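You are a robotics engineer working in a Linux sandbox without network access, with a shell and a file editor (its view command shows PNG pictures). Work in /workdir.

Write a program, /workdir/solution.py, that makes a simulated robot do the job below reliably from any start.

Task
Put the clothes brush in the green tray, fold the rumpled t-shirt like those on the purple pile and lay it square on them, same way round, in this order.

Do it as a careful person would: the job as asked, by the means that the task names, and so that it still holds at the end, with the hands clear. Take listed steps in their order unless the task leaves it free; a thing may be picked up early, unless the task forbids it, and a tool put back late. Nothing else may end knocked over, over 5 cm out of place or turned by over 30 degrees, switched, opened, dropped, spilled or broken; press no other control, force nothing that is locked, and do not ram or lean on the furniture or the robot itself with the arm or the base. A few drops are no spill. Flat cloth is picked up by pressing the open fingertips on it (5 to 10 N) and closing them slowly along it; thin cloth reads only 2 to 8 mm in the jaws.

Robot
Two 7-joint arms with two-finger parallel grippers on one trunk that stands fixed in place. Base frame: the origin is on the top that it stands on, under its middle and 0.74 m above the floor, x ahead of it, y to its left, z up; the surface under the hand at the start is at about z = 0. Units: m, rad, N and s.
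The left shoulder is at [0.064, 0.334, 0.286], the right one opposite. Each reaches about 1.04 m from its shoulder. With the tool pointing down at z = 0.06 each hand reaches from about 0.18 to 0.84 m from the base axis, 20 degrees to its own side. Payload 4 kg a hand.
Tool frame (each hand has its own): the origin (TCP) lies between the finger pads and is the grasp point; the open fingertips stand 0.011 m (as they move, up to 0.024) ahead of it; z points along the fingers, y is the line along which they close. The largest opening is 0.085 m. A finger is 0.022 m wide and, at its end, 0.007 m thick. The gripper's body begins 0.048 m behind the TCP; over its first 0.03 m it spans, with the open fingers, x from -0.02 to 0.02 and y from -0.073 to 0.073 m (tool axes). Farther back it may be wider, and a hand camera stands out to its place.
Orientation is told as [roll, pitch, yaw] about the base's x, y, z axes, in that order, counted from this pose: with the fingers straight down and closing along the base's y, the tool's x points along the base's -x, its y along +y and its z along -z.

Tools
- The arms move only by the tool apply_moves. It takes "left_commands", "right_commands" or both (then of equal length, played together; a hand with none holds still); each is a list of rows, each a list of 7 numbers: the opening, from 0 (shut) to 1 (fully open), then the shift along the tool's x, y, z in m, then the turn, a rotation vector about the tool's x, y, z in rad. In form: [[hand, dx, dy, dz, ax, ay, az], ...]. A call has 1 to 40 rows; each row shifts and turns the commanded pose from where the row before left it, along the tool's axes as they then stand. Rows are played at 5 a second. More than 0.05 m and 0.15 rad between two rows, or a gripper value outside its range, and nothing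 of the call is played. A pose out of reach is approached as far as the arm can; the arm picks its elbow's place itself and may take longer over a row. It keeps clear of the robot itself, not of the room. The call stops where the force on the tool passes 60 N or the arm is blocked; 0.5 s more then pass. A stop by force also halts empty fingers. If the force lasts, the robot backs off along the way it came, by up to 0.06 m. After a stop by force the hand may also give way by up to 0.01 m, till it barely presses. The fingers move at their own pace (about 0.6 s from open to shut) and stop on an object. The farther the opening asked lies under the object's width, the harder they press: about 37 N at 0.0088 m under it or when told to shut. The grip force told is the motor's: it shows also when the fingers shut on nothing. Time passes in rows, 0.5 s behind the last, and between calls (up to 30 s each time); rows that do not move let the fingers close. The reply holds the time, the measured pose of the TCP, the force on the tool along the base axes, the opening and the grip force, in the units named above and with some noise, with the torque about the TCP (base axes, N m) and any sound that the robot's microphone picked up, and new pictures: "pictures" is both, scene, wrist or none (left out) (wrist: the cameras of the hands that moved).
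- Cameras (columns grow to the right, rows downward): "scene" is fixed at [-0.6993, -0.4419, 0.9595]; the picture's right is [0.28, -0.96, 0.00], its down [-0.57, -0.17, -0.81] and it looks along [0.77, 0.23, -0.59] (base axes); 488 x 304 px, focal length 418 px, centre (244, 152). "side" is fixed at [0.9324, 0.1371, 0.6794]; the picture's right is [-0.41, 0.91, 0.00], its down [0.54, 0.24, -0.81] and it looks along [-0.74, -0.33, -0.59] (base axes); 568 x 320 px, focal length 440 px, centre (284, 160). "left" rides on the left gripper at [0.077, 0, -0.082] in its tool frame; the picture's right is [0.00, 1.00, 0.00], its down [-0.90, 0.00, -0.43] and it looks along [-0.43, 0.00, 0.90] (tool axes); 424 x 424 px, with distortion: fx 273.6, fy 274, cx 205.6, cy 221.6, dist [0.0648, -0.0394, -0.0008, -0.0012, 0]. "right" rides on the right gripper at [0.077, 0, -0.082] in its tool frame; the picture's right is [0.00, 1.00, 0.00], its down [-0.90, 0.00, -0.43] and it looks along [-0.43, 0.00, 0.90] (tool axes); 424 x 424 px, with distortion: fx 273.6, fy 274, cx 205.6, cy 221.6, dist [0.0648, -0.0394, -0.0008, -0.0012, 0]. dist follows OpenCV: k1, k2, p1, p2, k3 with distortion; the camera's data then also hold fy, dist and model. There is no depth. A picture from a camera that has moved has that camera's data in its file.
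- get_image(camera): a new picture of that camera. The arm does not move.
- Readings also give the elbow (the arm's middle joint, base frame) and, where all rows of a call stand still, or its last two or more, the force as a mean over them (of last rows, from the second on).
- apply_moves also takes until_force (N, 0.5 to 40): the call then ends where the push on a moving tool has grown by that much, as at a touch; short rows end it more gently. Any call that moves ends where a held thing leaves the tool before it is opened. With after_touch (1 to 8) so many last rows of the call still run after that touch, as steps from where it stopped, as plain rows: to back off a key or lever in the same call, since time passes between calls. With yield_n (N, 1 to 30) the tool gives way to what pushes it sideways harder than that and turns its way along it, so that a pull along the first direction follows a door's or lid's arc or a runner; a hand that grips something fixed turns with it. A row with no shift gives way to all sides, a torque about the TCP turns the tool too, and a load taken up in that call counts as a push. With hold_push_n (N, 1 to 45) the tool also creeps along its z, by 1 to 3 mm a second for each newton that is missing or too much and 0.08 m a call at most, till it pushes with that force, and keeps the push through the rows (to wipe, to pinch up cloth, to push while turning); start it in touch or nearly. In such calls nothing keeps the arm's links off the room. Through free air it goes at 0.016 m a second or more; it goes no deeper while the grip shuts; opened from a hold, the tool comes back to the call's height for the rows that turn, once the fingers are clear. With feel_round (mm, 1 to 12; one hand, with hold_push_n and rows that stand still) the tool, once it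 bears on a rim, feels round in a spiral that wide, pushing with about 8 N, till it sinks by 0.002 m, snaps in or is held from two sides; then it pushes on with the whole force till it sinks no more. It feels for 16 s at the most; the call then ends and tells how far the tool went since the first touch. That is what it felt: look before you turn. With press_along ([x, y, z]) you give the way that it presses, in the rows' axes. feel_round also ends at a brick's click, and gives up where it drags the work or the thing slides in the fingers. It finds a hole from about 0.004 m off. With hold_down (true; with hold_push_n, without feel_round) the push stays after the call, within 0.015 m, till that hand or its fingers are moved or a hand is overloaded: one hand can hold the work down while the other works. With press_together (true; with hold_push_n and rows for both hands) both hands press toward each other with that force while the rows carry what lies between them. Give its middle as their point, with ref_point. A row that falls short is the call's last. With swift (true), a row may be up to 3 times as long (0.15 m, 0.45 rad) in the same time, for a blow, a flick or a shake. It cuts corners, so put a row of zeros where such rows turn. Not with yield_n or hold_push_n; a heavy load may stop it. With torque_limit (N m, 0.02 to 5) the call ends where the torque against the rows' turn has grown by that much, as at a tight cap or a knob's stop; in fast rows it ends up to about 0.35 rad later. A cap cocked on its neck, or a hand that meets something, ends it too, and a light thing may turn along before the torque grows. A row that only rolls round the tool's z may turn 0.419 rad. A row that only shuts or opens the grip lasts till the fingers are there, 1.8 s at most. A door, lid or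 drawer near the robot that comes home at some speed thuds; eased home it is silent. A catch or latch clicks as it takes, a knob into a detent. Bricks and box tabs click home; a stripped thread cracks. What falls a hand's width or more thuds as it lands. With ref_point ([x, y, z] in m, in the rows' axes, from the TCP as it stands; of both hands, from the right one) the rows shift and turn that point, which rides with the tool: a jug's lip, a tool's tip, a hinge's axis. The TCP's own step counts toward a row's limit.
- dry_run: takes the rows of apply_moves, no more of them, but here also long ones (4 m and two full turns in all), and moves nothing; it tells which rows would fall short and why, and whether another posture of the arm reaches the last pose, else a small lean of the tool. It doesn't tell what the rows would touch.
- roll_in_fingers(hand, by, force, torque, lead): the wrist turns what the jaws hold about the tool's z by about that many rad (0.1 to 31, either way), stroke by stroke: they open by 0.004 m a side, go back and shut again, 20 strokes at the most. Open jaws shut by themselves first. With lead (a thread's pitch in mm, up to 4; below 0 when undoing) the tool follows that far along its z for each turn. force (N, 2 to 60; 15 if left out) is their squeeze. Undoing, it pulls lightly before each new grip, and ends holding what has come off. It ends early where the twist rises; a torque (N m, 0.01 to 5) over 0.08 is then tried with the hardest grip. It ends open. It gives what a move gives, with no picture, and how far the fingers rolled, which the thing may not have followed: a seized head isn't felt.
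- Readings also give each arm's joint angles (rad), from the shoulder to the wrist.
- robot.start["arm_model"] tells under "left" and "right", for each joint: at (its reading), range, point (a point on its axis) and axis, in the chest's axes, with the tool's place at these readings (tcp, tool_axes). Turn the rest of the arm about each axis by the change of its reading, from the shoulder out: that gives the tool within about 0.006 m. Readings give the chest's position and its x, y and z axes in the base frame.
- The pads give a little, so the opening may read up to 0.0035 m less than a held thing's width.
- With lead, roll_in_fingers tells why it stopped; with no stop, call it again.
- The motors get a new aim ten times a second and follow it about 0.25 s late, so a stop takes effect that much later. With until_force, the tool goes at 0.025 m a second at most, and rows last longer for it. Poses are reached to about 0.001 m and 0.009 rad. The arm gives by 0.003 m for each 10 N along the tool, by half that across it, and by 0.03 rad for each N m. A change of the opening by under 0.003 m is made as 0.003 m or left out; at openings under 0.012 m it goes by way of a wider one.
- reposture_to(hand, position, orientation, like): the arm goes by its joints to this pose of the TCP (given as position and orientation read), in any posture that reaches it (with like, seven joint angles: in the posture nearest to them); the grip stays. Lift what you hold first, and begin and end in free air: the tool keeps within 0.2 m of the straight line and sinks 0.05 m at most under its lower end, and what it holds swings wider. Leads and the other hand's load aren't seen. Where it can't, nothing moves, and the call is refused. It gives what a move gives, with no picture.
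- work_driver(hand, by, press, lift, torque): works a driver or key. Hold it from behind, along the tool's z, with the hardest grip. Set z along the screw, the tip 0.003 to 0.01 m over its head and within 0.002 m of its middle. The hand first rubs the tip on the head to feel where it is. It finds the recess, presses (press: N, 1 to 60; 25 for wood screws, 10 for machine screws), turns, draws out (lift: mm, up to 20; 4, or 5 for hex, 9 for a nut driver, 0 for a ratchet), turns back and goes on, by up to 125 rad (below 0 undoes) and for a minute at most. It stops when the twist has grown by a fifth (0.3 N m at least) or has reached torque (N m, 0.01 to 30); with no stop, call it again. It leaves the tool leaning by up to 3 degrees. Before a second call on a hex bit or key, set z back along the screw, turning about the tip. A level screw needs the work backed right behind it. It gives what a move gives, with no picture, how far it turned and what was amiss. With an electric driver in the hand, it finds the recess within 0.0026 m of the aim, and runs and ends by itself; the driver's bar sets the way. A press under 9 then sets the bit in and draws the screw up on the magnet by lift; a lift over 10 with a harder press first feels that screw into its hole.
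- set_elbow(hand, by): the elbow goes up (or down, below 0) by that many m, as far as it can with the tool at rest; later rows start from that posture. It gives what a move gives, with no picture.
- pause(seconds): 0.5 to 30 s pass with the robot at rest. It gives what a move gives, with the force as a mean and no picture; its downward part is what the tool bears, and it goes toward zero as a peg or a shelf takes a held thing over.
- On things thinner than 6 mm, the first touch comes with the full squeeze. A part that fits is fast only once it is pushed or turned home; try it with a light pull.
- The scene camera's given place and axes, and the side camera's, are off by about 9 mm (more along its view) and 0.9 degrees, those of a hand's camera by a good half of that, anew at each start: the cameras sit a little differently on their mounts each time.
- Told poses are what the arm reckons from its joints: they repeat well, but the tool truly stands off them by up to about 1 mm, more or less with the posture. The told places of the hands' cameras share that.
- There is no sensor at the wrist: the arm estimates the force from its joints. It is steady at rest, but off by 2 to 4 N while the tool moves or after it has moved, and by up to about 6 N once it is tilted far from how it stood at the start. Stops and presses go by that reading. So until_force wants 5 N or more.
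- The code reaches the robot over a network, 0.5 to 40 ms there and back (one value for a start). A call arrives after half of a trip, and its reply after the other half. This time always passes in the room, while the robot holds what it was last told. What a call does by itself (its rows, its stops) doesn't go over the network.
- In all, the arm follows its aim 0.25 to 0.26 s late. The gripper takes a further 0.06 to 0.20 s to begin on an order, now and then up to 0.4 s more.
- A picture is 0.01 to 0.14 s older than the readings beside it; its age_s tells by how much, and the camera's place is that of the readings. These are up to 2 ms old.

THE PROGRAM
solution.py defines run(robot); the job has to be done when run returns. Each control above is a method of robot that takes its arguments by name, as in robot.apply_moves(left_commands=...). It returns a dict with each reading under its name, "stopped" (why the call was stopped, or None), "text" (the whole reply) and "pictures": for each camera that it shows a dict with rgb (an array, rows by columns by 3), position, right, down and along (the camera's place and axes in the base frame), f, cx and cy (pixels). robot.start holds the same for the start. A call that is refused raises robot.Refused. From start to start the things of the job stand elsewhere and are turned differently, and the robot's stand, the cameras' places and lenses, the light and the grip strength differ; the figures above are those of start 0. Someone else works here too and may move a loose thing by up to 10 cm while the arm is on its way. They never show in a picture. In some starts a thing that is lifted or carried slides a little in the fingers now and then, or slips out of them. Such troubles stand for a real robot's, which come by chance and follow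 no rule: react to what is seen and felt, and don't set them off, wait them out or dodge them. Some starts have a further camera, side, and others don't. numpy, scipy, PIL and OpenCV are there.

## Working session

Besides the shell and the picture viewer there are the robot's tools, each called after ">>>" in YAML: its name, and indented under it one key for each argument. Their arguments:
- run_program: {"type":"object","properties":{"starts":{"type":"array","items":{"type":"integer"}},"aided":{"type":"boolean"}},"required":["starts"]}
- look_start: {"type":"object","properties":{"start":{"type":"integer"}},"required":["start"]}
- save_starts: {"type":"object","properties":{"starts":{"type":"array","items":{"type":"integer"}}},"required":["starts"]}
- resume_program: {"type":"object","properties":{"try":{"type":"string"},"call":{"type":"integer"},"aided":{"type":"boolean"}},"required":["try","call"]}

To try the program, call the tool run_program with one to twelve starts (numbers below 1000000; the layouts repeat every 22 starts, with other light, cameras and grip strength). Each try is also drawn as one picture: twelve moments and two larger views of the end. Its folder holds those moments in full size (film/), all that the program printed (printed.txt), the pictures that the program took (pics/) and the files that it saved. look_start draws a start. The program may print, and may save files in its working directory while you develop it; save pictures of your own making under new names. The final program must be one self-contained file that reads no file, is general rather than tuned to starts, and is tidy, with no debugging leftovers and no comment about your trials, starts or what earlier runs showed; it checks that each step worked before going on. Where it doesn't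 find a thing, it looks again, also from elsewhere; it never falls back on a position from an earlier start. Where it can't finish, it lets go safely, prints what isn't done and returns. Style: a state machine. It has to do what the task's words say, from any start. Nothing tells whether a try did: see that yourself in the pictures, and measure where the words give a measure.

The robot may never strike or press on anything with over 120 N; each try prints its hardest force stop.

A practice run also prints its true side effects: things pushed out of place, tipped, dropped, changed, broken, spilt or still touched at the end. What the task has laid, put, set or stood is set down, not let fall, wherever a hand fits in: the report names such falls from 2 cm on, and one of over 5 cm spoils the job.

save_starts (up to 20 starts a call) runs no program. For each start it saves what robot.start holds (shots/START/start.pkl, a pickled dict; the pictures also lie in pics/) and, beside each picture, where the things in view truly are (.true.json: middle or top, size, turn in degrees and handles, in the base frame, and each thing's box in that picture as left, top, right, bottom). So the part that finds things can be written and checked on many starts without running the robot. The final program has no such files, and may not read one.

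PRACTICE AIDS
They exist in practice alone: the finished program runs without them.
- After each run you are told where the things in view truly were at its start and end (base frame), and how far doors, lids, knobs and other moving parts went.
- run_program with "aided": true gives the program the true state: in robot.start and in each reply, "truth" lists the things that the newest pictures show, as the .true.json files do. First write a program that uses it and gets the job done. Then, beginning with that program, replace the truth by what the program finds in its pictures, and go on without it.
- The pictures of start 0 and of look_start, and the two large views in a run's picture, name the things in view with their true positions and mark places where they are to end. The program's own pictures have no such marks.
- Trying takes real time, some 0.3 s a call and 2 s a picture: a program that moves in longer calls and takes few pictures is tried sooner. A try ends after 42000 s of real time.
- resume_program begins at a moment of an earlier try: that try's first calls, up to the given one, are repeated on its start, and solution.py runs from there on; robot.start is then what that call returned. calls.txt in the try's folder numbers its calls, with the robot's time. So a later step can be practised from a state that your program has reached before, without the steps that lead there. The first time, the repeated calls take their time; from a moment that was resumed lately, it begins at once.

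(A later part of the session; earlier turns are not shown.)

```bash
cd /workdir; cat dev/src/50_plans.py
```

```text
# ----------------------------------------------------------------------------- planning the folds

# The shirt lies face up. Each fold is made by pinching up its crease, so that the flap hangs, and by setting the
# crease down again with the flap beneath. The first side fold also takes the shirt to where it can be stacked
# from, and the cross fold is set down on the pile.
LAY_HEIGHT = 0.012  # of the fingertips, where they let go
TUCK = [(0.155, 0.14), (0.004, LAY_HEIGHT)]  # how a crease is set down: distance behind its place, and height
TAUT = 0.008  # a crease is stretched by so much
CHEST, CHEST_SPAN = 0.224, 0.1  # from the collar to the cross fold, and between the two pinches on it
OVERHANG = 0.03  # the folded shirt first hangs so far over the pile's edge, and is then drawn up
HARDEST_FOLD = 20.0  # a plan that costs more is not worth trying


def plan_second_fold(site, foot, yoke, side):
    """Fold a side under where the shirt lies."""
    up = unit(yoke - foot)
    outward = side * up / 1j
    inward, height, taut = through([(0, ON_CLOTH, 0)] + [(*key, TAUT / 2) for key in TUCK], [4, 4]).T
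    tracks = [np.column_stack([xyz(point - inward * outward + taut * away, height), np.angle(outward) + 0 * height])
              for point, away in ((foot, -up), (yoke, up))]
    return cheapest(make_plan(site, dict(zip(hands, tracks)), neat=True) for hands in (HANDS, HANDS[::-1]))


def plan_stack(site, start, up):
    """Lift the strip by its cross fold, carry it to the pile's collar end, and draw it on to the pile."""
    pile, hang = site.pile, CHEST - 0.02
    end = pile.centre - pile.along * (PILE_LENGTH / 2 - 0.028)  # the cross fold rolls out when it is let go
    top, brink, low = PILE_HEIGHT + hang + 0.03, PILE_HEIGHT + hang - OVERHANG, PILE_HEIGHT + 0.022
    keys = [(start, ON_CLOTH / 2), (start, 0.7 * hang), (start, top), (end + (hang + 0.035) * pile.along, top),
            (end + (hang + 0.035) * pile.along, brink + 0.005), (end + (hang - 0.02) * pile.along, brink),
            (end + 0.015 * pile.along, low + 0.006), (end, low)]
    plans = []
    for way in (1, -1):
        first, last = np.angle(way * up), np.angle(way * pile.along)
        early = np.clip(last - first, -0.55, 0.55)
        angles = [first, first + early / 2, first + early] + [last] * 5
        x, y, height, angle = through([(point.real, point.imag, z, turn) for (point, z), turn in zip(keys, angles)],
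                                      [2, 2, 6, 1, 1, 4, 1]).T
        across = 0.5j * CHEST_SPAN * np.exp(1j * angle)
        plans.append(make_plan(site, {hand: np.column_stack([xyz(x + 1j * y + SIDE[hand] * across, height), angle])
                                      for hand in HANDS}, neat=True, sweep=0))
    return cheapest(plans)


# ----------------------------------------------------------------------------- planning where to lay the shirt

DRAG = 0.055  # cloth that is laid down is pulled this much farther, to smooth it
LIFT_ROWS = 5


def crowding(left, right):
    """The cost of the arms' nearness, with the hands above these points."""
    apart = np.minimum(off_segment(left, BASE["right"], right), off_segment(right, BASE["left"], left))
    crossed = ((cross(left - BASE["left"], BASE["right"] - BASE["left"])
                * cross(left - BASE["left"], right - BASE["left"]) < 0)
               & (cross(right - BASE["right"], BASE["left"] - BASE["right"])
                  * cross(right - BASE["right"], left - BASE["right"]) < 0))
    return ramp(apart, 0.22, 0.135) + 9 * crossed


def elbowing(left, right):
    """The same for points so near each other that the tools have to lean apart."""
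    middle = (left + right) / 2
    natural = unit(unit(BASE["left"] - middle) - unit(BASE["right"] - middle))
    reach = np.maximum(np.abs(left - BASE["left"]), np.abs(right - BASE["right"]))
    return ramp(reach, 0.6, 0.76) + ramp(dot(natural, unit(left - right)), 0.25, -0.15)


def two_hands(site, left, right, nearness=crowding):
    """A rough cost of the hands working at these points of the table."""
    return at(site.ease["left"], left) + at(site.ease["right"], right) + nearness(left, right)


def any_two_hands(site, *stops, nearness=crowding):
    """The same for pairs of points in turn, whichever hand takes which."""
    return np.min([np.max([two_hands(site, *pair[::way], nearness) for pair in stops], 0) for way in (1, -1)], 0)


def stretching(left, right):
    """A rough cost of the hands reaching a crease, along which alone their tools can lean."""
    offsets = np.array([left - BASE["left"], right - BASE["right"]]) / unit(left - right)
    return ramp(np.hypot(offsets.imag, np.maximum(np.abs(offsets.real) - 0.27, 0)), 0.66, 0.69).sum(0)


def aloft(site, hand, point):
    """A rough cost of a hand being high above a point."""
    reach = np.abs(point - BASE[hand])
    return (ramp(reach, 0.78, 0.93) + ramp(reach, 0.24, 0.15) + ramp(off_segment(0, BASE[hand], point), 0.2, 0.12)
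            + ramp(off_segment(BASE[OTHER[hand]], BASE[hand], point), 0.26, 0.16) + ramp(at(site.tall, point), 0.08, 0.05))


def finishing_cost(site, spread, side):
    """A rough cost of folding this side and stacking a shirt whose own points `spread` takes to the table."""
    crease, pile = np.array([hold_point("foot", side), hold_point("yoke", side)]), site.pile
    pair = np.array([0.5, -0.5]) * CHEST_SPAN
    at_pile = np.array([max(elbowing(*(pile.centre + pile.along * (end + 1j * way * pair))) for end in (-0.09, 0.14))
                        for way in (1, -1)])
    return (any_two_hands(site, spread(crease), spread(crease - side * TUCK[0][0]))
            + np.min([two_hands(site, *spread(1j * (NECK.imag - CHEST) - way * pair), elbowing) + extra
                      for way, extra in zip((1, -1), at_pile - at_pile.min())], 0))


class Lays:
    """The places where cloth that hangs from the hands could be laid, and what they cost.

    `shape` has points of the laid cloth: x from the right hand to the left one, y behind the hands.
    Cloth that is `folding` hangs from a crease.
    """

    def __init__(self, site, hands, span, shape, folding=False):
        self.site, self.span, self.shape, self.folding = site, span, shape, folding
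        self.length = shape.imag.max()
        self.rear = self.length + DRAG + 0.03  # so far behind its place the cloth is let down
        self.end, self.back, side = (values.ravel() for values in np.meshgrid(
            GRID[::4, ::4][site.room[::4, ::4] > 0.02], np.exp(1j * np.arange(40) * np.pi / 20), (1, -1)[:len(hands)]))
        self.line = self.back / (1j * side)
        self.cost = 0.6 * sum(at(site.ease[hand], self.place(SIDE[hand] * span / 2)) for hand in hands)
        self.keep(self.cost < 3)
        stops = {hand: self.place(SIDE[hand] * span / 2 + 1j * np.linspace(0, self.rear, 7)) for hand in hands}
        for hand in hands:
            skimmed = self.place(SIDE[hand] * span / 2 + 1j * np.linspace(0.015 - SWEEP, DRAG + 0.04, 5))
            self.cost += 0.6 * aloft(site, hand, stops[hand][1:]).max(0) + ramp(at(site.room, skimmed).min(0), 0.05, 0.02)
        if len(hands) == 2:
            self.cost += 0.6 * crowding(**stops)[[0, -1]].sum(0)
        self.keep(self.cost < 4)
        for room, shift, weight, most in ((site.room, 0, 1.0, 0.03), (site.clear, 1j * (DRAG + 0.015), 0.5, 0.07)):
            room = at(room, self.place(shape + shift))
            cramped = ramp(room, 0.035, 0.0)
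            self.cost += weight * (0.5 * cramped.max(0) + 3 * cramped.mean(0))
            self.keep(room.min(0) > -most)
        self.keep(np.argsort(self.cost)[:30000 if folding else 8000])

    def keep(self, which):
        self.end, self.back, self.line, self.cost = (values[which] for values in
                                                     (self.end, self.back, self.line, self.cost))

    def place(self, points):
        """Where each lay takes these points of the shape."""
        return self.end + np.multiply.outer(np.real(points), self.line) + np.multiply.outer(np.imag(points), self.back)

    def unlike(self, k):
        """How far each lay is from this one."""
        return np.abs(self.end - self.end[k]) + 0.15 * (np.abs(self.back - self.back[k]) + np.abs(self.line - self.line[k]))

    def tracks(self, k, grips, middle):
        """Lift the cloth until it hangs, carry it over, and pull it down along the table."""
        points, low = [grip.point for grip in grips.values()], min(grip.height for grip in grips.values())
        centre, first_line = np.mean(points), points[0] - points[-1]
        start, finish = np.angle(first_line / 1j), np.angle(self.line[k] / 1j)
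        top = self.length + 0.07
        # The way down: distance behind the place, height, and the rows that lead there.
        descent = [(self.rear, top, 7), (self.rear - 0.01, self.length + 0.02, 1)]
        if self.folding:
            span = abs(first_line) + TAUT
            descent += [(DRAG + 0.175, 0.16, 2), (*TUCK[0], 2), (*TUCK[1], 4)]
        else:
            span = self.span
            descent += [(DRAG + 0.09, 0.09, 4), (DRAG + 0.035, 0.035, 2), (0.035, 0.03, 2), (0.015, LAY_HEIGHT, 1)]
        keys = [(centre, low, start, abs(first_line), 1), ((centre + middle) / 2, top + low, start, span, 0)]
        keys += [(self.end[k] + behind * self.back[k], height, finish, span, 0) for behind, height, _ in descent]
        x, y, height, angle, width, twisted = through([(point.real, point.imag, *rest) for point, *rest in keys],
                                                      [LIFT_ROWS] + [rows for _, _, rows in descent]).T
        tracks = {}
        for hand, grip in grips.items():
            point = x + 1j * y + SIDE[hand] * 0.5j * width * np.exp(1j * angle)
            closing = angle if len(grips) == 2 else np.unwrap(np.angle(point - BASE[hand]))
            twist = np.angle((grip.closing / np.exp(1j * closing[0])) ** 2) / 2
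            tracks[hand] = np.column_stack([xyz(point, height), closing + twist * (twisted if len(grips) == 2 else 1)])
        return tracks

    def plan(self, grips, middle, outlook, tries=6):
        """The best plan from these grips, counting the cost of the work to come after each lay."""
        cost, best = self.cost + outlook, Plan()
        for hand, grip in grips.items():
            over = self.place(SIDE[hand] * self.span / 2 + 1j * self.rear)
            cost += 0.3 * aloft(self.site, hand, np.linspace((grip.point + middle) / 2, over, 6)[1:-1]).max(0)
        for _ in range(tries):
            if not len(cost) or cost.min() + 1 > best.cost:
                break
            k = cost.argmin()
            plan = make_plan(self.site, self.tracks(k, grips, middle), self.folding, cost[k])
            best = cheapest([best, replace(plan, lands=self.place(self.shape)[:, k], lay=k)])
            cost[self.unlike(k) < (0.01 if self.folding else 0.12)] = np.inf
        return best


def plan_draw_out(site, middle, grips):
    """Lift the shirt by one of these grips and lay it out as a strip."""
    strip = spaced(np.array([0, 0.08 + 0.2j, 0.06 + 0.38j, 0.52j, -0.06 + 0.38j, -0.08 + 0.2j]), 24)
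    best = Plan()
    for hand in HANDS:
        lays = Lays(site, [hand], 0.0, strip)
        outlook = np.mean([any_two_hands(site, lays.place(np.array([0.02j, end]))) for end in (0.42j, 0.5j)], 0)
        for grip in sorted(grips, key=lambda grip: grip.doubt):
            if aloft(site, hand, grip.point) < 4 and grip.doubt + 1 < best.cost:
                best = cheapest([best, lays.plan({hand: grip}, middle, outlook + grip.doubt, tries=3)])
    return best


def plan_open_strip(site, cloth, ends):
    """Lift a strip by both ends, so that it unrolls, and lay it out."""
    sail = spaced(np.array([0.25, 0.2 + 0.18j, 0.08 + 0.3j, -0.08 + 0.3j, -0.2 + 0.18j, -0.25]), 30)
    lays = Lays(site, HANDS, abs(ends[0].point - ends[1].point) + 0.03, np.append(sail, 0.55 * sail + 0.05j))
    outlook = np.mean([np.minimum(*(extra + any_two_hands(site, lays.place(sided(np.array([end, 0.07 + 0.27j]), side)))
                                    for end, extra in ((0.24, 0), (-0.24, 1)))) for side in (1, -1)], 0)
    return cheapest(lays.plan(dict(zip(HANDS, grips)), cloth.middle, outlook) for grips in (ends, ends[::-1])
                    if two_hands(site, grips[0].point, grips[1].point) < 9)


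# The ways to hang the shirt: the left and the right hand's hold, and the chance that it then lies flat.
HANGS = {((left, side), (right, side if left != right else -side)): chance for side in (1, -1)
         for left, right, chance in (("hem", "hem", 0.7), ("hem", "sleeve", 0.5), ("sleeve", "hem", 0.5),
                                     ("shoulder", "shoulder", 0.3), ("sleeve", "sleeve", 0))}
TURNED_OVER = 0.45  # the share of that chance that is left if the lay also turns the shirt over
# The ways to hang it for the first side fold.
FOLDS = [((left, side), (right, side)) for side in (1, -1) for left, right in (("foot", "yoke"), ("yoke", "foot"))]


class Strategy:
    """Looks several lays ahead, to get the shirt flat and face up, and then to where it can be stacked from."""

    ONE_MORE, HOPELESS, REHEARSALS = 3.0, 40.0, 12

    def __init__(self, site):
        self.site, self.lays = site, {}
        self.rest = {fold: self.rehearse(fold) for fold in FOLDS}  # the cost of the work that follows each lay
        self.gain = {}  # what is saved of it by the chance of the shirt lying flat
        self.retake, self.finish, self.down, self.axis = {}, {}, {}, {}
        for hang in HANGS:
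            spread = self.spreader(hang)
            holds = {other: spread(np.array([hold_point(*hold) for hold in other])) for other in (*HANGS, *FOLDS)}
            self.down[hang], self.axis[hang] = self.face_down(spread), spread(np.array([0.03j, MIDDLE]))
            self.retake[hang] = {other: two_hands(site, *holds[other]) for other in HANGS}
            self.finish[hang] = 99 * self.down[hang] + np.min(
                [two_hands(site, *holds[fold]) + stretching(*holds[fold]) + self.lowest(fold, self.rest[fold])
                 for fold in FOLDS], 0)
        self.weigh()
        self.confirm()

    def has_room(self):
        """Whether there is any place to fold the shirt in and to stack it from."""
        return min(self.lowest(fold, self.rest[fold]) for fold in FOLDS) < self.HOPELESS

    def weigh(self):
        """Work out the costs that follow each lay, from those of finishing after it."""
        best = dict.fromkeys(HANGS, (self.HOPELESS, self.HOPELESS))  # from face down, and from face up
        for _ in range(12):
            for hang, chance in HANGS.items():
                rest = self.ONE_MORE + np.min([self.retake[hang][other] + np.where(self.down[hang], *best[other])
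                                               for other in HANGS], 0)
                self.rest[hang], self.gain[hang] = rest, chance * np.maximum(rest - self.finish[hang], 0)
                best[hang] = [self.lowest(hang, rest - share * self.gain[hang]) for share in (TURNED_OVER, 1)]

    def confirm(self):
        """Plan the first fold from the most promising places, and correct the rough costs by it."""
        tried, nothing = dict.fromkeys(HANGS, 0), np.zeros(GRID.shape, bool)
        for _ in range(3 * self.REHEARSALS):
            costs = {hang: self.lays[self.kind(hang)].cost + self.rest[hang] - self.gain[hang]
                     + 99 * (self.gain[hang] < 0.5) + tried[hang] for hang in HANGS}
            hang = min(HANGS, key=lambda hang: costs[hang].min(initial=np.inf))
            if costs[hang].min(initial=np.inf) > self.HOPELESS:
                return
            k = costs[hang].argmin()
            lie = self.outcome(hang, k)[0]
            plan = self.plan_first_fold(Cloth(drawn(lie.spread(OUTLINE)), nothing, nothing), {1: lie, -1: lie})[1]
            self.learn(lie, plan.cost - 2)
            tried = {hang: tried[hang] + 99 * self.likeness(hang, lie) ** 4 + 2 * self.likeness(hang, lie) for hang in HANGS}

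    def likeness(self, hang, lie):
        """Near 1 for the lays of this hang that leave the shirt in this lie."""
        return np.exp(-(np.abs(self.axis[hang] - lie.spread(np.array([[0.03j], [MIDDLE]]))).max(0) / 0.05) ** 2)

    def learn(self, lie, cost):
        """Note what finishing costs from this lie."""
        for hang in HANGS:
            self.finish[hang] += self.likeness(hang, lie) * np.maximum(min(cost, self.HOPELESS) - self.finish[hang], 0)
        self.weigh()

    @staticmethod
    def kind(hang):
        return hang[0][0], hang[1][0]

    @staticmethod
    def face_down(spread):
        middle, across, up = spread(MIDDLE + np.array([0, 0.01, 0.01j]))
        return cross(across - middle, up - middle) < 0

    def lowest(self, hang, outlook):
        return (self.lays[self.kind(hang)].cost + outlook).min(initial=self.HOPELESS)

    def spreader(self, hang):
        """The function that takes points of the face-up shirt to where each lay of this hang puts them."""
        left, right = (hold_point(*hold) for hold in hang)

        def hanging(own):
            point = (own - (left + right) / 2) / unit(left - right)
            return point.real + 1j * np.abs(point.imag)

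        if self.kind(hang) not in self.lays:
            outline = spaced(OUTLINE, 36)
            shape = hanging(np.concatenate([OUTLINE, outline, MIDDLE + 0.55 * (outline[::2] - MIDDLE),
                                            np.linspace(left, right, 6)]))
            if hang[0][0] == hang[1][0]:
                shape = np.clip(shape.real, -0.195, 0.195) + 1j * shape.imag  # loose sleeves need little room
            self.lays[self.kind(hang)] = Lays(self.site, HANDS, abs(left - right), shape, hang in FOLDS)
        return lambda own: self.lays[self.kind(hang)].place(hanging(own))

    def rehearse(self, fold):
        """Plan what follows the most promising lays of a first fold; return its cost, which is UNFIT for the rest."""
        spread, side = self.spreader(fold), -fold[0][1]
        lays = self.lays[self.kind(fold)]
        foot, yoke, chest, collar = spread(np.array([hold_point("foot", side), hold_point("yoke", side),
                                                     1j * (NECK.imag - CHEST), THROAT]))
        estimate = lays.cost + finishing_cost(self.site, spread, side) + 99 * self.face_down(spread)
        outlook = np.full(len(estimate), UNFIT)
        for _ in range(self.REHEARSALS):
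            if estimate.min(initial=UNFIT) > self.HOPELESS / 2 or (outlook < 3).sum() >= 4:
                break
            k = estimate.argmin()
            cost = plan_stack(self.site, chest[k], unit(collar[k] - chest[k])).cost
            if cost < HARDEST_FOLD:
                outlook[k] = 0.6 * (cost + plan_second_fold(self.site, foot[k], yoke[k], side).cost)
            estimate += 4 * min(outlook[k] / 6, 2) * np.exp(-(lays.unlike(k) / 0.12) ** 2) + 99 * (lays.unlike(k) < 0.05)
        return outlook

    def plan_first_fold(self, cloth, ready):
        """Of the {side: lie} that are ready, the side to fold first, and its plan."""
        options = []
        for fold in FOLDS:
            side = fold[0][1]
            if side in ready:
                grips = [cloth.crease_grips(ready[side], side)[name] for name, _ in fold]
                if two_hands(self.site, grips[0].point, grips[1].point) < 12:
                    lays = self.lays[self.kind(fold)]
                    options.append((side, lays.plan(dict(zip(HANDS, grips)), cloth.middle, self.rest[fold], tries=4)))
        return min(options, key=lambda option: option[1].cost, default=(0, Plan()))

    def plan_hang(self, cloth, lie, face, recent):
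        """The next hang and its plan; hangs like the `recent` ones are the less likely to help."""
        options, best = [], (None, Plan())
        for hang in HANGS:
            grips = cloth.hold_grip(lie, *hang), cloth.hold_grip(lie, *hang[::-1])
            repeats = [set(self.kind(hang)) == set(self.kind(other)) for other in recent]
            if all(grips) and abs(grips[0].point - grips[1].point) > 0.08 and sum(repeats[-2:]) < 2:
                mirrored = tuple((name, -side) for name, side in hang)
                opens = lie.falls_open(*(hold_point(*hold) for hold in hang))
                outlook = ((1 + face) / 2 * (self.rest[hang] - opens * self.gain[hang])
                           + (1 - face) / 2 * (self.rest[mirrored] - opens * TURNED_OVER * self.gain[mirrored])
                           + 2 * (not opens) + 0.8 * sum(repeats[-3:]) + sum(repeats[-1:])
                           + 0.5 * two_hands(self.site, grips[0].point, grips[1].point)
                           + grips[0].doubt + grips[1].doubt)
                lays = self.lays[self.kind(hang)]
                options.append(((lays.cost + outlook).min(initial=UNFIT), hang, lays, grips, outlook))
        for estimate, hang, lays, grips, outlook in sorted(options, key=lambda option: option[0]):
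            if estimate + 1 < best[1].cost:
                plan = lays.plan(dict(zip(HANDS, grips)), cloth.middle, outlook)
                best = (hang, plan) if plan.cost < best[1].cost else best
        return best

    def outcome(self, hang, k):
        """The lie that one lay of this hang should leave, and whether it turns the shirt over."""
        low, middle = self.axis[hang][:, k]
        turn = unit(middle - low) / 1j
        return Lie(middle - turn * MIDDLE, turn), self.down[hang][k]
```

```bash
cd /workdir; cat dev/hooks.py; grep -n "hardest\|stops so far" runs/034_start205/log.txt | head; ls runs/034_start205 | head -80
```

```text
# ============================================================ development hooks (not in the final program)
import builtins,re,os,pickle,time
_log=open('log.txt','a',buffering=1)
def print(*a): builtins.print(*a,file=_log)
START=int((re.findall(r'start(\d+)',os.getcwd()) or ['0'])[-1])
def _v(a,n): return '['+' '.join('%.*f'%(n,x) for x in a)+']'
def _c(z): return '(%.3f,%.3f)'%(np.real(z),np.imag(z))
_send=Arms.send
def send(self,commands,options):
    t0=self.reply['t']; w=time.time(); m=_send(self,commands,options); r=self.reply
    print('   t%.1f +%.1f r%.0f n%d'%(r['t'],r['t']-t0,time.time()-w,len(next(iter(commands.values())))),*[k[:5] for k,v in options.items() if v],*['%s %s F%s w%.1f dq%s'%(h[0],_v(r[h+'_position'],3),_v(r[h+'_ft_force'],0),1e3*r[h+'_grip_width'],_v((self.joints(h)-posture(h,*self.measured(h))[0])[[0,2,4]],1)) for h in HANDS if h+'_commands' in commands],'miss %.0f'%(1e3*m) if m>0.008 else '',(r['stopped'] or '').split(';')[0][:110])
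    extra=[l for l in r['text'].split('\n') if l and not l.startswith(('t:','left_','right_','chest','stopped')) and 'joints allow' not in l]
    if extra: print('      !',' | '.join(extra)[:400])
    return m
Arms.send=send
class Spy:
    def __init__(s,r): s.r=r
    def __getattr__(s,k): return getattr(s.r,k)
    def reposture_to(s,**k):
        w=time.time()
        try: r=s.r.reposture_to(**k)
        except s.r.Refused as e: print('      ! reposture refused',k['hand'],_v(k['position'],2),str(e)[:200]); raise
        print('   t%.1f r%.0f repost'%(r['t'],time.time()-w),k['hand'][0],_v(r[k['hand']+'_position'],3),'dq %.2f'%np.abs(np.array(r[k['hand']+'_joint angles'])-k['like']).max(),r['stopped'] or ''); return r
_init=Job.__init__
def __init__(self,robot): _init(self,Spy(robot))
Job.__init__=__init__
RUN=int((re.findall(r'runs/(\d+)_',os.getcwd()) or ['0'])[-1])
_look=Eyes.look; LAST=[]
def look(self,points,height=0.66,unlike=()):
    v=_look(self,points,height,unlike); LAST.append(v); del LAST[:-3]; return v
Eyes.look=look
_me=mounting_error
def mounting_error(v): e=_me(v); print('mount',_v(e*1e3,0)); return e
_aim=Job.aim_at_brush
def aim_at_brush(self,hand,top): s=_aim(self,hand,top); print('  aim',_c(s)); return s
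Job.aim_at_brush=aim_at_brush
NIMG=[0]
def picture(job,name,z=0.004,lines=(),dots=(),centre=None,view=None):
    v=view or LAST[-1]; im=v.from_above(z,v.picture['rgb'])[:,:,::-1]; K=2
    c=job.cloth.middle if centre is None else centre; i,j=cell(c); i=int(np.clip(i,90,309)); j=int(np.clip(j,90,459))
    fine=GRID[i-90,j-90]+CELL/K*(np.arange(180*K)[:,None]+1j*np.arange(180*K))
    im=cv2.remap(v.picture['rgb'],*v.pixels(xyz(fine,z)),cv2.INTER_CUBIC)[:,:,::-1].copy()
    def px(p): q=(np.atleast_1d(p)-fine[0,0])/CELL*K; return np.int32(np.round(np.stack([q.imag,q.real],-1)))
    for l,col in lines: cv2.polylines(im,[px(l)],False,col,1)
    for d,col in dots: cv2.circle(im,px(d)[0].tolist(),3,col,1)
    im=np.ascontiguousarray(im[::-1,::-1]); cv2.putText(im,'%d %s'%(START,name),(3,352),0,0.45,(255,255,255),1)
    NIMG[0]+=1; cv2.imwrite('d_%02d.png'%NIMG[0],im); print('picture',NIMG[0],name)
_pinch=Job.pinch
def pinch(self,plan,thick=False,opening=0.04):
    lines=[]; dots=[]
    if plan.paths:
        for h,(P,A) in plan.paths.items():
            col=(0,255,0) if h=='left' else (0,128,255); p=flat(P[1]+TIP/2*A[1][:,2]); lines+=[(p+np.array([-0.02,0.02])*flat(A[1][:,1]),col)]; dots+=[(flat(P[-3]),col)]
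            print('  plan',h,_c(p),'->',_c(flat(P[-3])),'lean %.2f max %.2f end %.2f cost %.2f'%(np.arccos(-A[1][2,2]),np.arccos(-A[1:-1,2,2]).max(),np.arccos(-A[-3][2,2]),plan.cost))
    if STATE[0]=='fold_first': self.lie=self.ready[self.first_side]
    if STATE[0] in('spread','fold_first','fold_second'): lines.append((self.lie.place(spaced(OUTLINE,150)),(0,200,200)))
    if STATE[0]=='stack': lines.append((self.strip.corners()[[0,1,2,3,0]],(0,200,200)))
    tag=STATE[0]+('_'+''.join(n[:2] for n,_ in self.hangs[-1]) if STATE[0]=='spread' else '')
    picture(self,tag+' %.1f'%plan.cost,lines=lines,dots=dots,view=SHIRTVIEW[0])
    _pinch(self,plan,thick,opening)
Job.pinch=pinch
_sqd=Cloth.squared
def squared(self,along):
    b,r=_sqd(self,along); o=(self.points-b.centre)/b.along; print('  squared %.3f x %.3f ragged %.0f/%.0f turn %.1f'%(b.length,b.width,1e3*r.max(),1e3*r.min(),np.degrees(np.angle(b.along/along))),'widths',_v([1e3*np.ptp(o.imag[np.abs(o.real-y)<0.008]) if (np.abs(o.real-y)<0.008).any() else 0 for y in(-.19,-.1,0,.1,.165)],0),'print',_c(((GRID[self.emblem]-b.centre)/b.along).mean()) if self.emblem.any() else ''); return b,r
Cloth.squared=squared
def film(self,name,at_=None):
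    for cam in [c for c in('scene','side') if c in self.arms.robot.start['pictures']][-1:]:
        try: p=self.arms.robot.get_image(camera=cam)['pictures'][cam]
        except KeyError: return
        o=np.array([p['right'],p['down'],p['along']])@(at_-p['position']); u,v=o[:2]/o[2]*p['f']+[p['cx'],p['cy']]; k=0.45*p['f']/o[2]/360
        im=cv2.warpAffine(p['rgb'][:,:,::-1],np.array([[k,0,u-180*k],[0,k,v-180*k]]),(360,360),flags=cv2.INTER_CUBIC|cv2.WARP_INVERSE_MAP)
        cv2.putText(im,'%d %s'%(START,name),(3,352),0,0.5,(255,255,255),1); cv2.imwrite('f_%02d_%s.png'%(NIMG[0],name),im)
def pile_picture(job,name,z=0.07):
    v=LAST[-1]; pile=job.site.pile; N=360; size=0.34; t=np.linspace(-size/2,size/2,N); fine=pile.centre+pile.along*(-t[:,None]-1j*t[None,:])
    im=cv2.remap(v.picture['rgb'],*v.pixels(xyz(fine,z)),cv2.INTER_CUBIC)[:,:,::-1].copy(); q=(pile.corners()-pile.centre)/pile.along
    cv2.polylines(im,[np.int32(np.round(np.stack([-q.imag/size+.5,-q.real/size+.5],-1)*(N-1)))],True,(0,255,255),1)
    cv2.putText(im,'%d %s'%(START,name),(3,352),0,0.5,(255,255,255),1); cv2.imwrite('p_%02d_%s.png'%(NIMG[0],name),im)
    pickle.dump((dict(v.picture,position=v.position),v.axes,v.labels,pile.__dict__),open('p_%02d_%s.pkl'%(NIMG[0],name),'wb'))
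_sb=Job.see_brush
def see_brush(self):
    b,t=_sb(self); o=(b.corners()-self.site.tray.centre)/self.site.tray.along; print('  brush',_c(b.centre),'%.3f x %.3f top %.3f in tray %.3f %.3f'%(b.length,b.width,t,np.abs(o.real).max(),np.abs(o.imag).max())); return b,t
Job.see_brush=see_brush
_sp=Job.see_pile
def see_pile(self): r=_sp(self); pile_picture(self,'before',0.058); return r
Job.see_pile=see_pile
_cs=Job.check_stack
def check_stack(self):
    try: return _cs(self)
    finally:
        pile_picture(self,'after'); film(self,'after',xyz(self.site.pile.centre,0.05)); pile=self.site.pile; L=LAST[-1].from_above(PILE_HEIGHT+0.012); o=(GRID[patches(solid(L==PURPLE)&pile.mask(0.1),0)[0]]-pile.centre)/pile.along; e=print_on(pile,L)
        print('  stack along %.0f %.0f across %.0f %.0f'%tuple(1e3*np.array([o.real.min(),o.real.max(),o.imag.min(),o.imag.max()])),'print',_c((e-self.pile_print)/pile.along) if e else None)
Job.check_stack=check_stack
_so=Job.start_over
def start_over(self,reason): picture(self,'bad',view=SHIRTVIEW[0],lines=[(self.lie.place(spaced(OUTLINE,150)),(0,200,200))] if self.lie else []); return _so(self,reason)
Job.start_over=start_over
SHIRTVIEW=[None]; _see=Job.see_shirt
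def see_shirt(self):
    n=[0]; first=[]; old=self.eyes.look
    def l(*a,**k): v=old(*a,**k); first.append(v); return v
    self.eyes.look=l
    try: c=_see(self)
    finally: del self.eyes.look
    SHIRTVIEW[0]=first[0]; b=Box.around(c.mask); print('shirt area %.4f box %.3f x %.3f print %.4f views %d'%(area(c.mask),b.length,b.width,area(c.emblem),len(first)),_c(c.middle))
    pickle.dump((np.packbits(c.mask),np.packbits(c.emblem),np.packbits(c.hidden),self.site.pile.__dict__,self.site.tray.__dict__),open('m_%02d.pkl'%(NIMG[0]+1),'wb')); return c
Job.see_shirt=see_shirt
_fit=fit_lie
def fit_lie(mask,creased):
    l,c=_fit(mask,creased); print('  fit',creased,'%.1f'%(1e3*c)); return l,c
_isf=Cloth.is_folded
def is_folded(self,lie,side):
    r=_isf(self,lie,side); own=lie.own(self.points); print('  folded',r,side,*[_v([1e3*(s*own.real)[np.abs(own.imag-y)<0.012].max(initial=0) for y in(.02,.11,.2,.29,.37)],0) for s in(side,-side)],'y %.0f %.0f'%(1e3*own.imag.min(),1e3*own.imag.max()),'print',_c(lie.own(GRID[self.emblem]).mean()) if self.emblem.any() else '')
    return r
Cloth.is_folded=is_folded
STATE=['']
def _wrap(name):
    f=getattr(Job,name)
    def g(self):
        STATE[0]=name; print('==',name,'t',self.arms.reply['t'])
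        try: return f(self)
        except (ValueError,IndexError):
            import traceback; print('   TRACE',traceback.format_exc()); raise
    g.__name__=name; setattr(Job,name,g)
_arr=Site.arrange
def arrange(self,pile,tray): print('  pile',_c(pile.centre),'%.0f'%np.degrees(np.angle(pile.along)),'tray',_c(tray.centre)); _arr(self,pile,tray)
Site.arrange=arrange
def finish_hooks():
    for n in [n for n in 'survey take_brush place_brush check_brush inspect make_out draw_out open_strip spread fold_first check_first fold_second check_strip stack check_stack take_off'.split() if hasattr(Job,n)]: _wrap(n)
335:      ! right hand out of reach, approached as far as the arm can: row 3 (row 3: joint 4 at its end (1 is at the shoulder); short by 0.01 m and 0.0 rad) | the right upper arm leant on something, up to 21 N | stops so far: 1
337:      ! stops so far: 1
339:      ! the right upper arm leant on something, up to 49 N | hardest press of base, trunk or arm so far: 44 N | stops so far: 1
346:      ! hardest press of base, trunk or arm so far: 51 N | stops so far: 1
359:      ! hardest press of base, trunk or arm so far: 51 N | stops so far: 1
361:      ! hardest press of base, trunk or arm so far: 51 N | stops so far: 1
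363:      ! hardest press of base, trunk or arm so far: 51 N | stops so far: 1
365:      ! hardest press of base, trunk or arm so far: 51 N | stops so far: 1
367:      ! hardest press of base, trunk or arm so far: 51 N | stops so far: 1
369:      ! hardest press of base, trunk or arm so far: 51 N | stops so far: 1
calls.txt
d_01.png
d_02.png
d_03.png
d_04.png
d_05.png
d_06.png
d_07.png
d_08.png
d_09.png
d_10.png
d_11.png
d_12.png
d_13.png
d_14.png
d_15.png
d_16.png
d_17.png
d_18.png
film
film.png
log.txt
m_01.pkl
m_02.pkl
m_03.pkl
m_04.pkl
m_05.pkl
m_06.pkl
m_07.pkl
m_08.pkl
m_09.pkl
m_10.pkl
m_11.pkl
m_12.pkl
m_13.pkl
m_14.pkl
m_15.pkl
m_16.pkl
m_17.pkl
m_18.pkl
m_19.pkl
p_07_before.pkl
p_07_before.png
pics
printed.txt
solution.py
```

```bash
cd /workdir; sed -n 305,350p runs/034_start205/log.txt | cut -c1-330; grep -l "leant on" runs/*/log.txt; grep -h "leant on" runs/*/log.txt | cut -c1-250 | head -30
```

```text
   t579.9 r2 repost r [0.340 -0.330 0.559] dq 0.01 
   t583.0 r2 repost l [0.583 0.413 0.377] dq 0.01 
   t586.0 r2 repost l [0.221 0.582 0.460] dq 0.03 
   t587.3 +1.3 r1 n1 r [0.340 -0.330 0.559] F[2 -1 -2] w85.2 dq[-0.0 -0.0 0.0]  
shirt area 0.1158 box 0.481 x 0.345 print 0.0051 views 1 (0.434,-0.322)
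  TRUTH shirt top 0.026 open 0.76 mid (-76,363,6) neck (-99,378,2) own (-7,156,2) (184,365,13) (-6,608,1) (-302,257,7) corners (-312,244,8) (11,137,13) (184,365,13) (-13,623,4) {}
== make_out t 587.3
  fit False 26.0
  fit True 6.0
== spread t 587.3
  plan left (0.299,-0.187) -> (0.268,-0.185) lean 0.00 max 0.66 end 0.20 cost 7.72
  plan right (0.265,-0.440) -> (0.396,-0.434) lean 0.23 max 0.93 end 0.26 cost 7.72
picture 12 spread_hehe 7.7
   t593.4 r4 repost r [0.271 -0.444 0.133] dq 0.08 
   t596.9 r3 repost l [0.525 0.300 0.343] dq 0.01 
   t600.3 r2 repost l [0.298 -0.187 0.134] dq 0.05 
   t601.4 +1.1 r1 n1 l [0.298 -0.187 0.134] F[3 -1 -1] w39.6 dq[0.0 -0.0 0.0] r [0.271 -0.443 0.134] F[1 1 -1] w39.6 dq[0.1 -0.1 0.0]  
   t602.7 +1.3 r1 n3 l [0.299 -0.188 0.053] F[1 1 1] w39.6 dq[0.0 -0.1 0.1] r [0.266 -0.441 0.055] F[2 -0 -1] w40.0 dq[-0.0 0.0 -0.0]  
   t603.8 +1.1 r10 n3 l [0.299 -0.187 0.025] F[-0 -1 3] w39.6 dq[0.0 -0.0 0.0] r [0.266 -0.441 0.026] F[-0 1 5] w40.0 dq[-0.0 0.0 -0.0]  
   t611.1 +7.3 r122 n5 l [0.299 -0.187 0.027] F[1 -4 1] w6.4 dq[0.0 -0.0 0.0] r [0.266 -0.441 0.028] F[3 3 3] w3.6 dq[-0.0 0.0 -0.1]  
   t614.2 +3.1 r42 n9 swift l [0.369 -0.200 0.501] F[2 -2 -2] w6.4 dq[-0.1 0.2 -0.1] r [0.338 -0.433 0.501] F[1 2 -2] w3.6 dq[0.0 -0.0 -0.0]  
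   t616.0 +1.8 r21 n3 until l [0.372 -0.182 0.502] F[2 1 -2] w0.0 dq[-0.1 0.2 -0.1] r [0.336 -0.452 0.501] F[0 -1 -2] w3.6 dq[0.1 -0.1 -0.0]  stopped in row 3 (left hand): the force on the tool changed by as much as was asked
spread: the cloth is not in the fingers
   t617.8 +1.8 r19 n1 l [0.372 -0.182 0.501] F[2 1 -2] w60.5 dq[-0.1 0.2 -0.1]  
   t620.4 r26 repost r [0.332 -0.460 0.300] dq 0.06 
   t624.0 r33 repost l [0.513 0.339 0.506] dq 0.09 
   t627.6 r30 repost l [0.222 0.582 0.461] dq 0.03 
   t628.3 +0.7 r6 n1 r [0.332 -0.460 0.300] F[2 1 -1] w3.6 dq[0.1 -0.0 -0.0]  
   t630.0 +1.7 r18 n6 r [0.332 -0.460 0.139] F[1 1 -1] w3.6 dq[0.0 -0.1 0.0]  
   t635.0 +5.0 r66 n3 until r [0.331 -0.461 0.054] F[2 1 3] w3.6 dq[-0.8 1.3 -0.7] miss 27 stopped in row 3 (right hand): the arm was blocked (upper arm on something outside)
      ! right hand out of reach, approached as far as the arm can: row 3 (row 3: joint 4 at its end (1 is at the shoulder); short by 0.01 m and 0.0 rad) | the right upper arm leant on something, up to 21 N | stops so far: 1
   t636.3 +1.3 r19 n1 l [0.222 0.583 0.460] F[2 1 -2] w60.5 dq[0.0 -0.0 -0.0] r [0.332 -0.461 0.053] F[1 1 2] w59.5 dq[-0.8 1.3 -0.7]  
      ! stops so far: 1
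   t637.8 +1.5 r16 n4 r [0.333 -0.458 0.201] F[2 0 -1] w60.1 dq[-1.2 1.9 1.9]  
      ! the right upper arm leant on something, up to 49 N | hardest press of base, trunk or arm so far: 44 N | stops so far: 1
== inspect t 637.8
   t642.1 r4 repost r [0.594 -0.545 0.360] dq 0.03 
   t646.4 r3 repost r [0.222 -0.583 0.460] dq 0.04 
   t649.7 r2 repost l [0.490 0.285 0.531] dq 0.01 
   t652.9 r2 repost l [0.274 -0.177 0.553] dq 0.04 
   t653.9 +1.0 r1 n1 l [0.275 -0.176 0.553] F[3 -1 -3] w85.2 dq[0.0 -0.0 0.0]  
      ! hardest press of base, trunk or arm so far: 51 N | stops so far: 1
shirt area 0.0237 box 0.192 x 0.159 print 0.0000 views 1 (0.324,-0.477)
  TRUTH shirt top 0.075 open 0.16 mid (116,420,24) neck (154,464,1) own (103,385,21) (115,407,43) (91,518,1) (60,396,1) corners (37,370,8) (115,332,23) (214,441,3) (97,526,9) {}
== make_out t 653.9
  fit False 50.8
runs/007_start42/log.txt
runs/010_start74/log.txt
runs/010_start75/log.txt
runs/010_start80/log.txt
runs/034_start205/log.txt
    ['the left forearm leant on something, up to 120 N', 'hardest press of base, trunk or arm so far: 110 N', 'stops so far: 1, the hardest at 65 N', 'stopped in row 3 (right hand): the held thing left the tool; the commanded pose is now the measured
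      ! left hand out of reach, approached as far as the arm can: row 10 (row 10: the arm would meet the robot's body; short by 0.014 m and 0.017 rad) | left joints allow a turn about the tool's z of: [5.236, -3.142] | right joints allow a turn about
      ! left hand out of reach, approached as far as the arm can: row 3 (row 3: the arm would meet the robot's body; short by 0.01 m and 0.035 rad) | left joints allow a turn about the tool's z of: [0.524, -0.524] | right joints allow a turn about th
      ! left joints allow a turn about the tool's z of: [4.189, -2.793] | right joints allow a turn about the tool's z of: [2.269, -3.665] | the left upper arm leant on something, up to 53 N | stops so far: 2 | stopped in row 11 (left hand): the arm 
      ! left joints allow a turn about the tool's z of: [4.189, -2.793] | right joints allow a turn about the tool's z of: [2.269, -3.665] | the left upper arm leant on something, up to 5 N | stops so far: 2
      ! left joints allow a turn about the tool's z of: [4.189, -2.793] | right joints allow a turn about the tool's z of: [2.269, -3.84] | the left upper arm leant on something, up to 41 N | hardest press of base, trunk or arm so far: 35 N | stops s
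      ! left joints allow a turn about the tool's z of: [4.189, -2.793] | right joints allow a turn about the tool's z of: [2.269, -3.84] | the left upper arm leant on something, up to 5 N | hardest press of base, trunk or arm so far: 35 N | stops so
      ! left joints allow a turn about the tool's z of: [4.189, -2.793] | right joints allow a turn about the tool's z of: [2.269, -3.84] | the left upper arm leant on something, up to 23 N | hardest press of base, trunk or arm so far: 35 N | stops s
      ! left joints allow a turn about the tool's z of: [4.189, -2.793] | right joints allow a turn about the tool's z of: [2.269, -3.84] | the left upper arm leant on something, up to 39 N | hardest press of base, trunk or arm so far: 37 N | stops s
      ! left joints allow a turn about the tool's z of: [4.189, -2.793] | right joints allow a turn about the tool's z of: [2.269, -3.84] | the left upper arm leant on something, up to 5 N | hardest press of base, trunk or arm so far: 37 N | stops so
      ! left joints allow a turn about the tool's z of: [4.189, -2.793] | right joints allow a turn about the tool's z of: [2.269, -3.84] | the left upper arm leant on something, up to 39 N | hardest press of base, trunk or arm so far: 37 N | stops s
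      ! left joints allow a turn about the tool's z of: [5.061, -3.316] | right joints allow a turn about the tool's z of: [2.793, -4.189] | the left upper arm leant on something, up to 48 N | hardest press of base, trunk or arm so far: 46 N | stops 
      ! left joints allow a turn about the tool's z of: [2.967, -6.283] | right joints allow a turn about the tool's z of: [5.236, -1.571] | the left upper arm leant on something, up to 44 N | hardest press of base, trunk or arm so far: 46 N | stops 
      ! left joints allow a turn about the tool's z of: [4.189, -2.618] | right joints allow a turn about the tool's z of: [3.316, -2.967] | the left upper arm leant on something, up to 26 N | stops so far: 1 | stopped in row 11 (left hand): the arm 
      ! left joints allow a turn about the tool's z of: [4.189, -2.618] | right joints allow a turn about the tool's z of: [3.316, -2.967] | the left upper arm leant on something, up to 9 N | stops so far: 1
      ! left joints allow a turn about the tool's z of: [4.189, -2.618] | right joints allow a turn about the tool's z of: [3.316, -2.967] | the left upper arm leant on something, up to 35 N | stops so far: 2 | stopped in row 2 (left hand): the arm w
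      ! left joints allow a turn about the tool's z of: [4.189, -2.618] | right joints allow a turn about the tool's z of: [3.316, -2.967] | the left upper arm leant on something, up to 7 N | stops so far: 2
      ! left joints allow a turn about the tool's z of: [4.189, -2.618] | right joints allow a turn about the tool's z of: [3.142, -2.967] | the left upper arm leant on something, up to 12 N | stops so far: 2
      ! left joints allow a turn about the tool's z of: [4.363, -2.618] | right joints allow a turn about the tool's z of: [3.142, -3.142] | the left upper arm leant on something, up to 24 N | stops so far: 3 | stopped in row 12 (left hand): the arm 
      ! left joints allow a turn about the tool's z of: [4.363, -2.618] | right joints allow a turn about the tool's z of: [3.142, -3.142] | the left upper arm leant on something, up to 6 N | stops so far: 3
      ! left joints allow a turn about the tool's z of: [4.189, -2.618] | right joints allow a turn about the tool's z of: [3.142, -3.142] | the left upper arm leant on something, up to 17 N | stops so far: 4 | stopped in row 2 (left hand): the arm w
      ! left joints allow a turn about the tool's z of: [4.189, -2.618] | right joints allow a turn about the tool's z of: [3.142, -3.142] | the left upper arm leant on something, up to 24 N | stops so far: 5 | stopped in row 2 (left hand): the arm w
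      ! left joints allow a turn about the tool's z of: [4.189, -2.618] | right joints allow a turn about the tool's z of: [3.142, -2.967] | the left upper arm leant on something, up to 45 N | hardest press of base, trunk or arm so far: 43 N | stops 
      ! left joints allow a turn about the tool's z of: [4.189, -2.618] | right joints allow a turn about the tool's z of: [3.142, -2.967] | the left upper arm leant on something, up to 45 N | hardest press of base, trunk or arm so far: 43 N | stops 
      ! left joints allow a turn about the tool's z of: [4.189, -2.618] | right joints allow a turn about the tool's z of: [3.142, -2.967] | the left upper arm leant on something, up to 4 N | hardest press of base, trunk or arm so far: 43 N | stops s
      ! left joints allow a turn about the tool's z of: [4.189, -2.618] | right joints allow a turn about the tool's z of: [3.142, -2.967] | the left upper arm leant on something, up to 15 N | hardest press of base, trunk or arm so far: 43 N | stops 
      ! left joints allow a turn about the tool's z of: [4.189, -2.618] | right joints allow a turn about the tool's z of: [3.142, -2.967] | the left upper arm leant on something, up to 6 N | hardest press of base, trunk or arm so far: 43 N | stops s
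      ! left joints allow a turn about the tool's z of: [4.189, -2.618] | right joints allow a turn about the tool's z of: [3.142, -2.967] | the left upper arm leant on something, up to 35 N | hardest press of base, trunk or arm so far: 43 N | stops 
      ! left joints allow a turn about the tool's z of: [4.189, -2.618] | right joints allow a turn about the tool's z of: [3.142, -2.967] | the left upper arm leant on something, up to 34 N | hardest press of base, trunk or arm so far: 43 N | stops 
      ! left joints allow a turn about the tool's z of: [4.363, -2.618] | right joints allow a turn about the tool's z of: [2.967, -3.142] | the left upper arm leant on something, up to 28 N | hardest press of base, trunk or arm so far: 43 N | stops 
```

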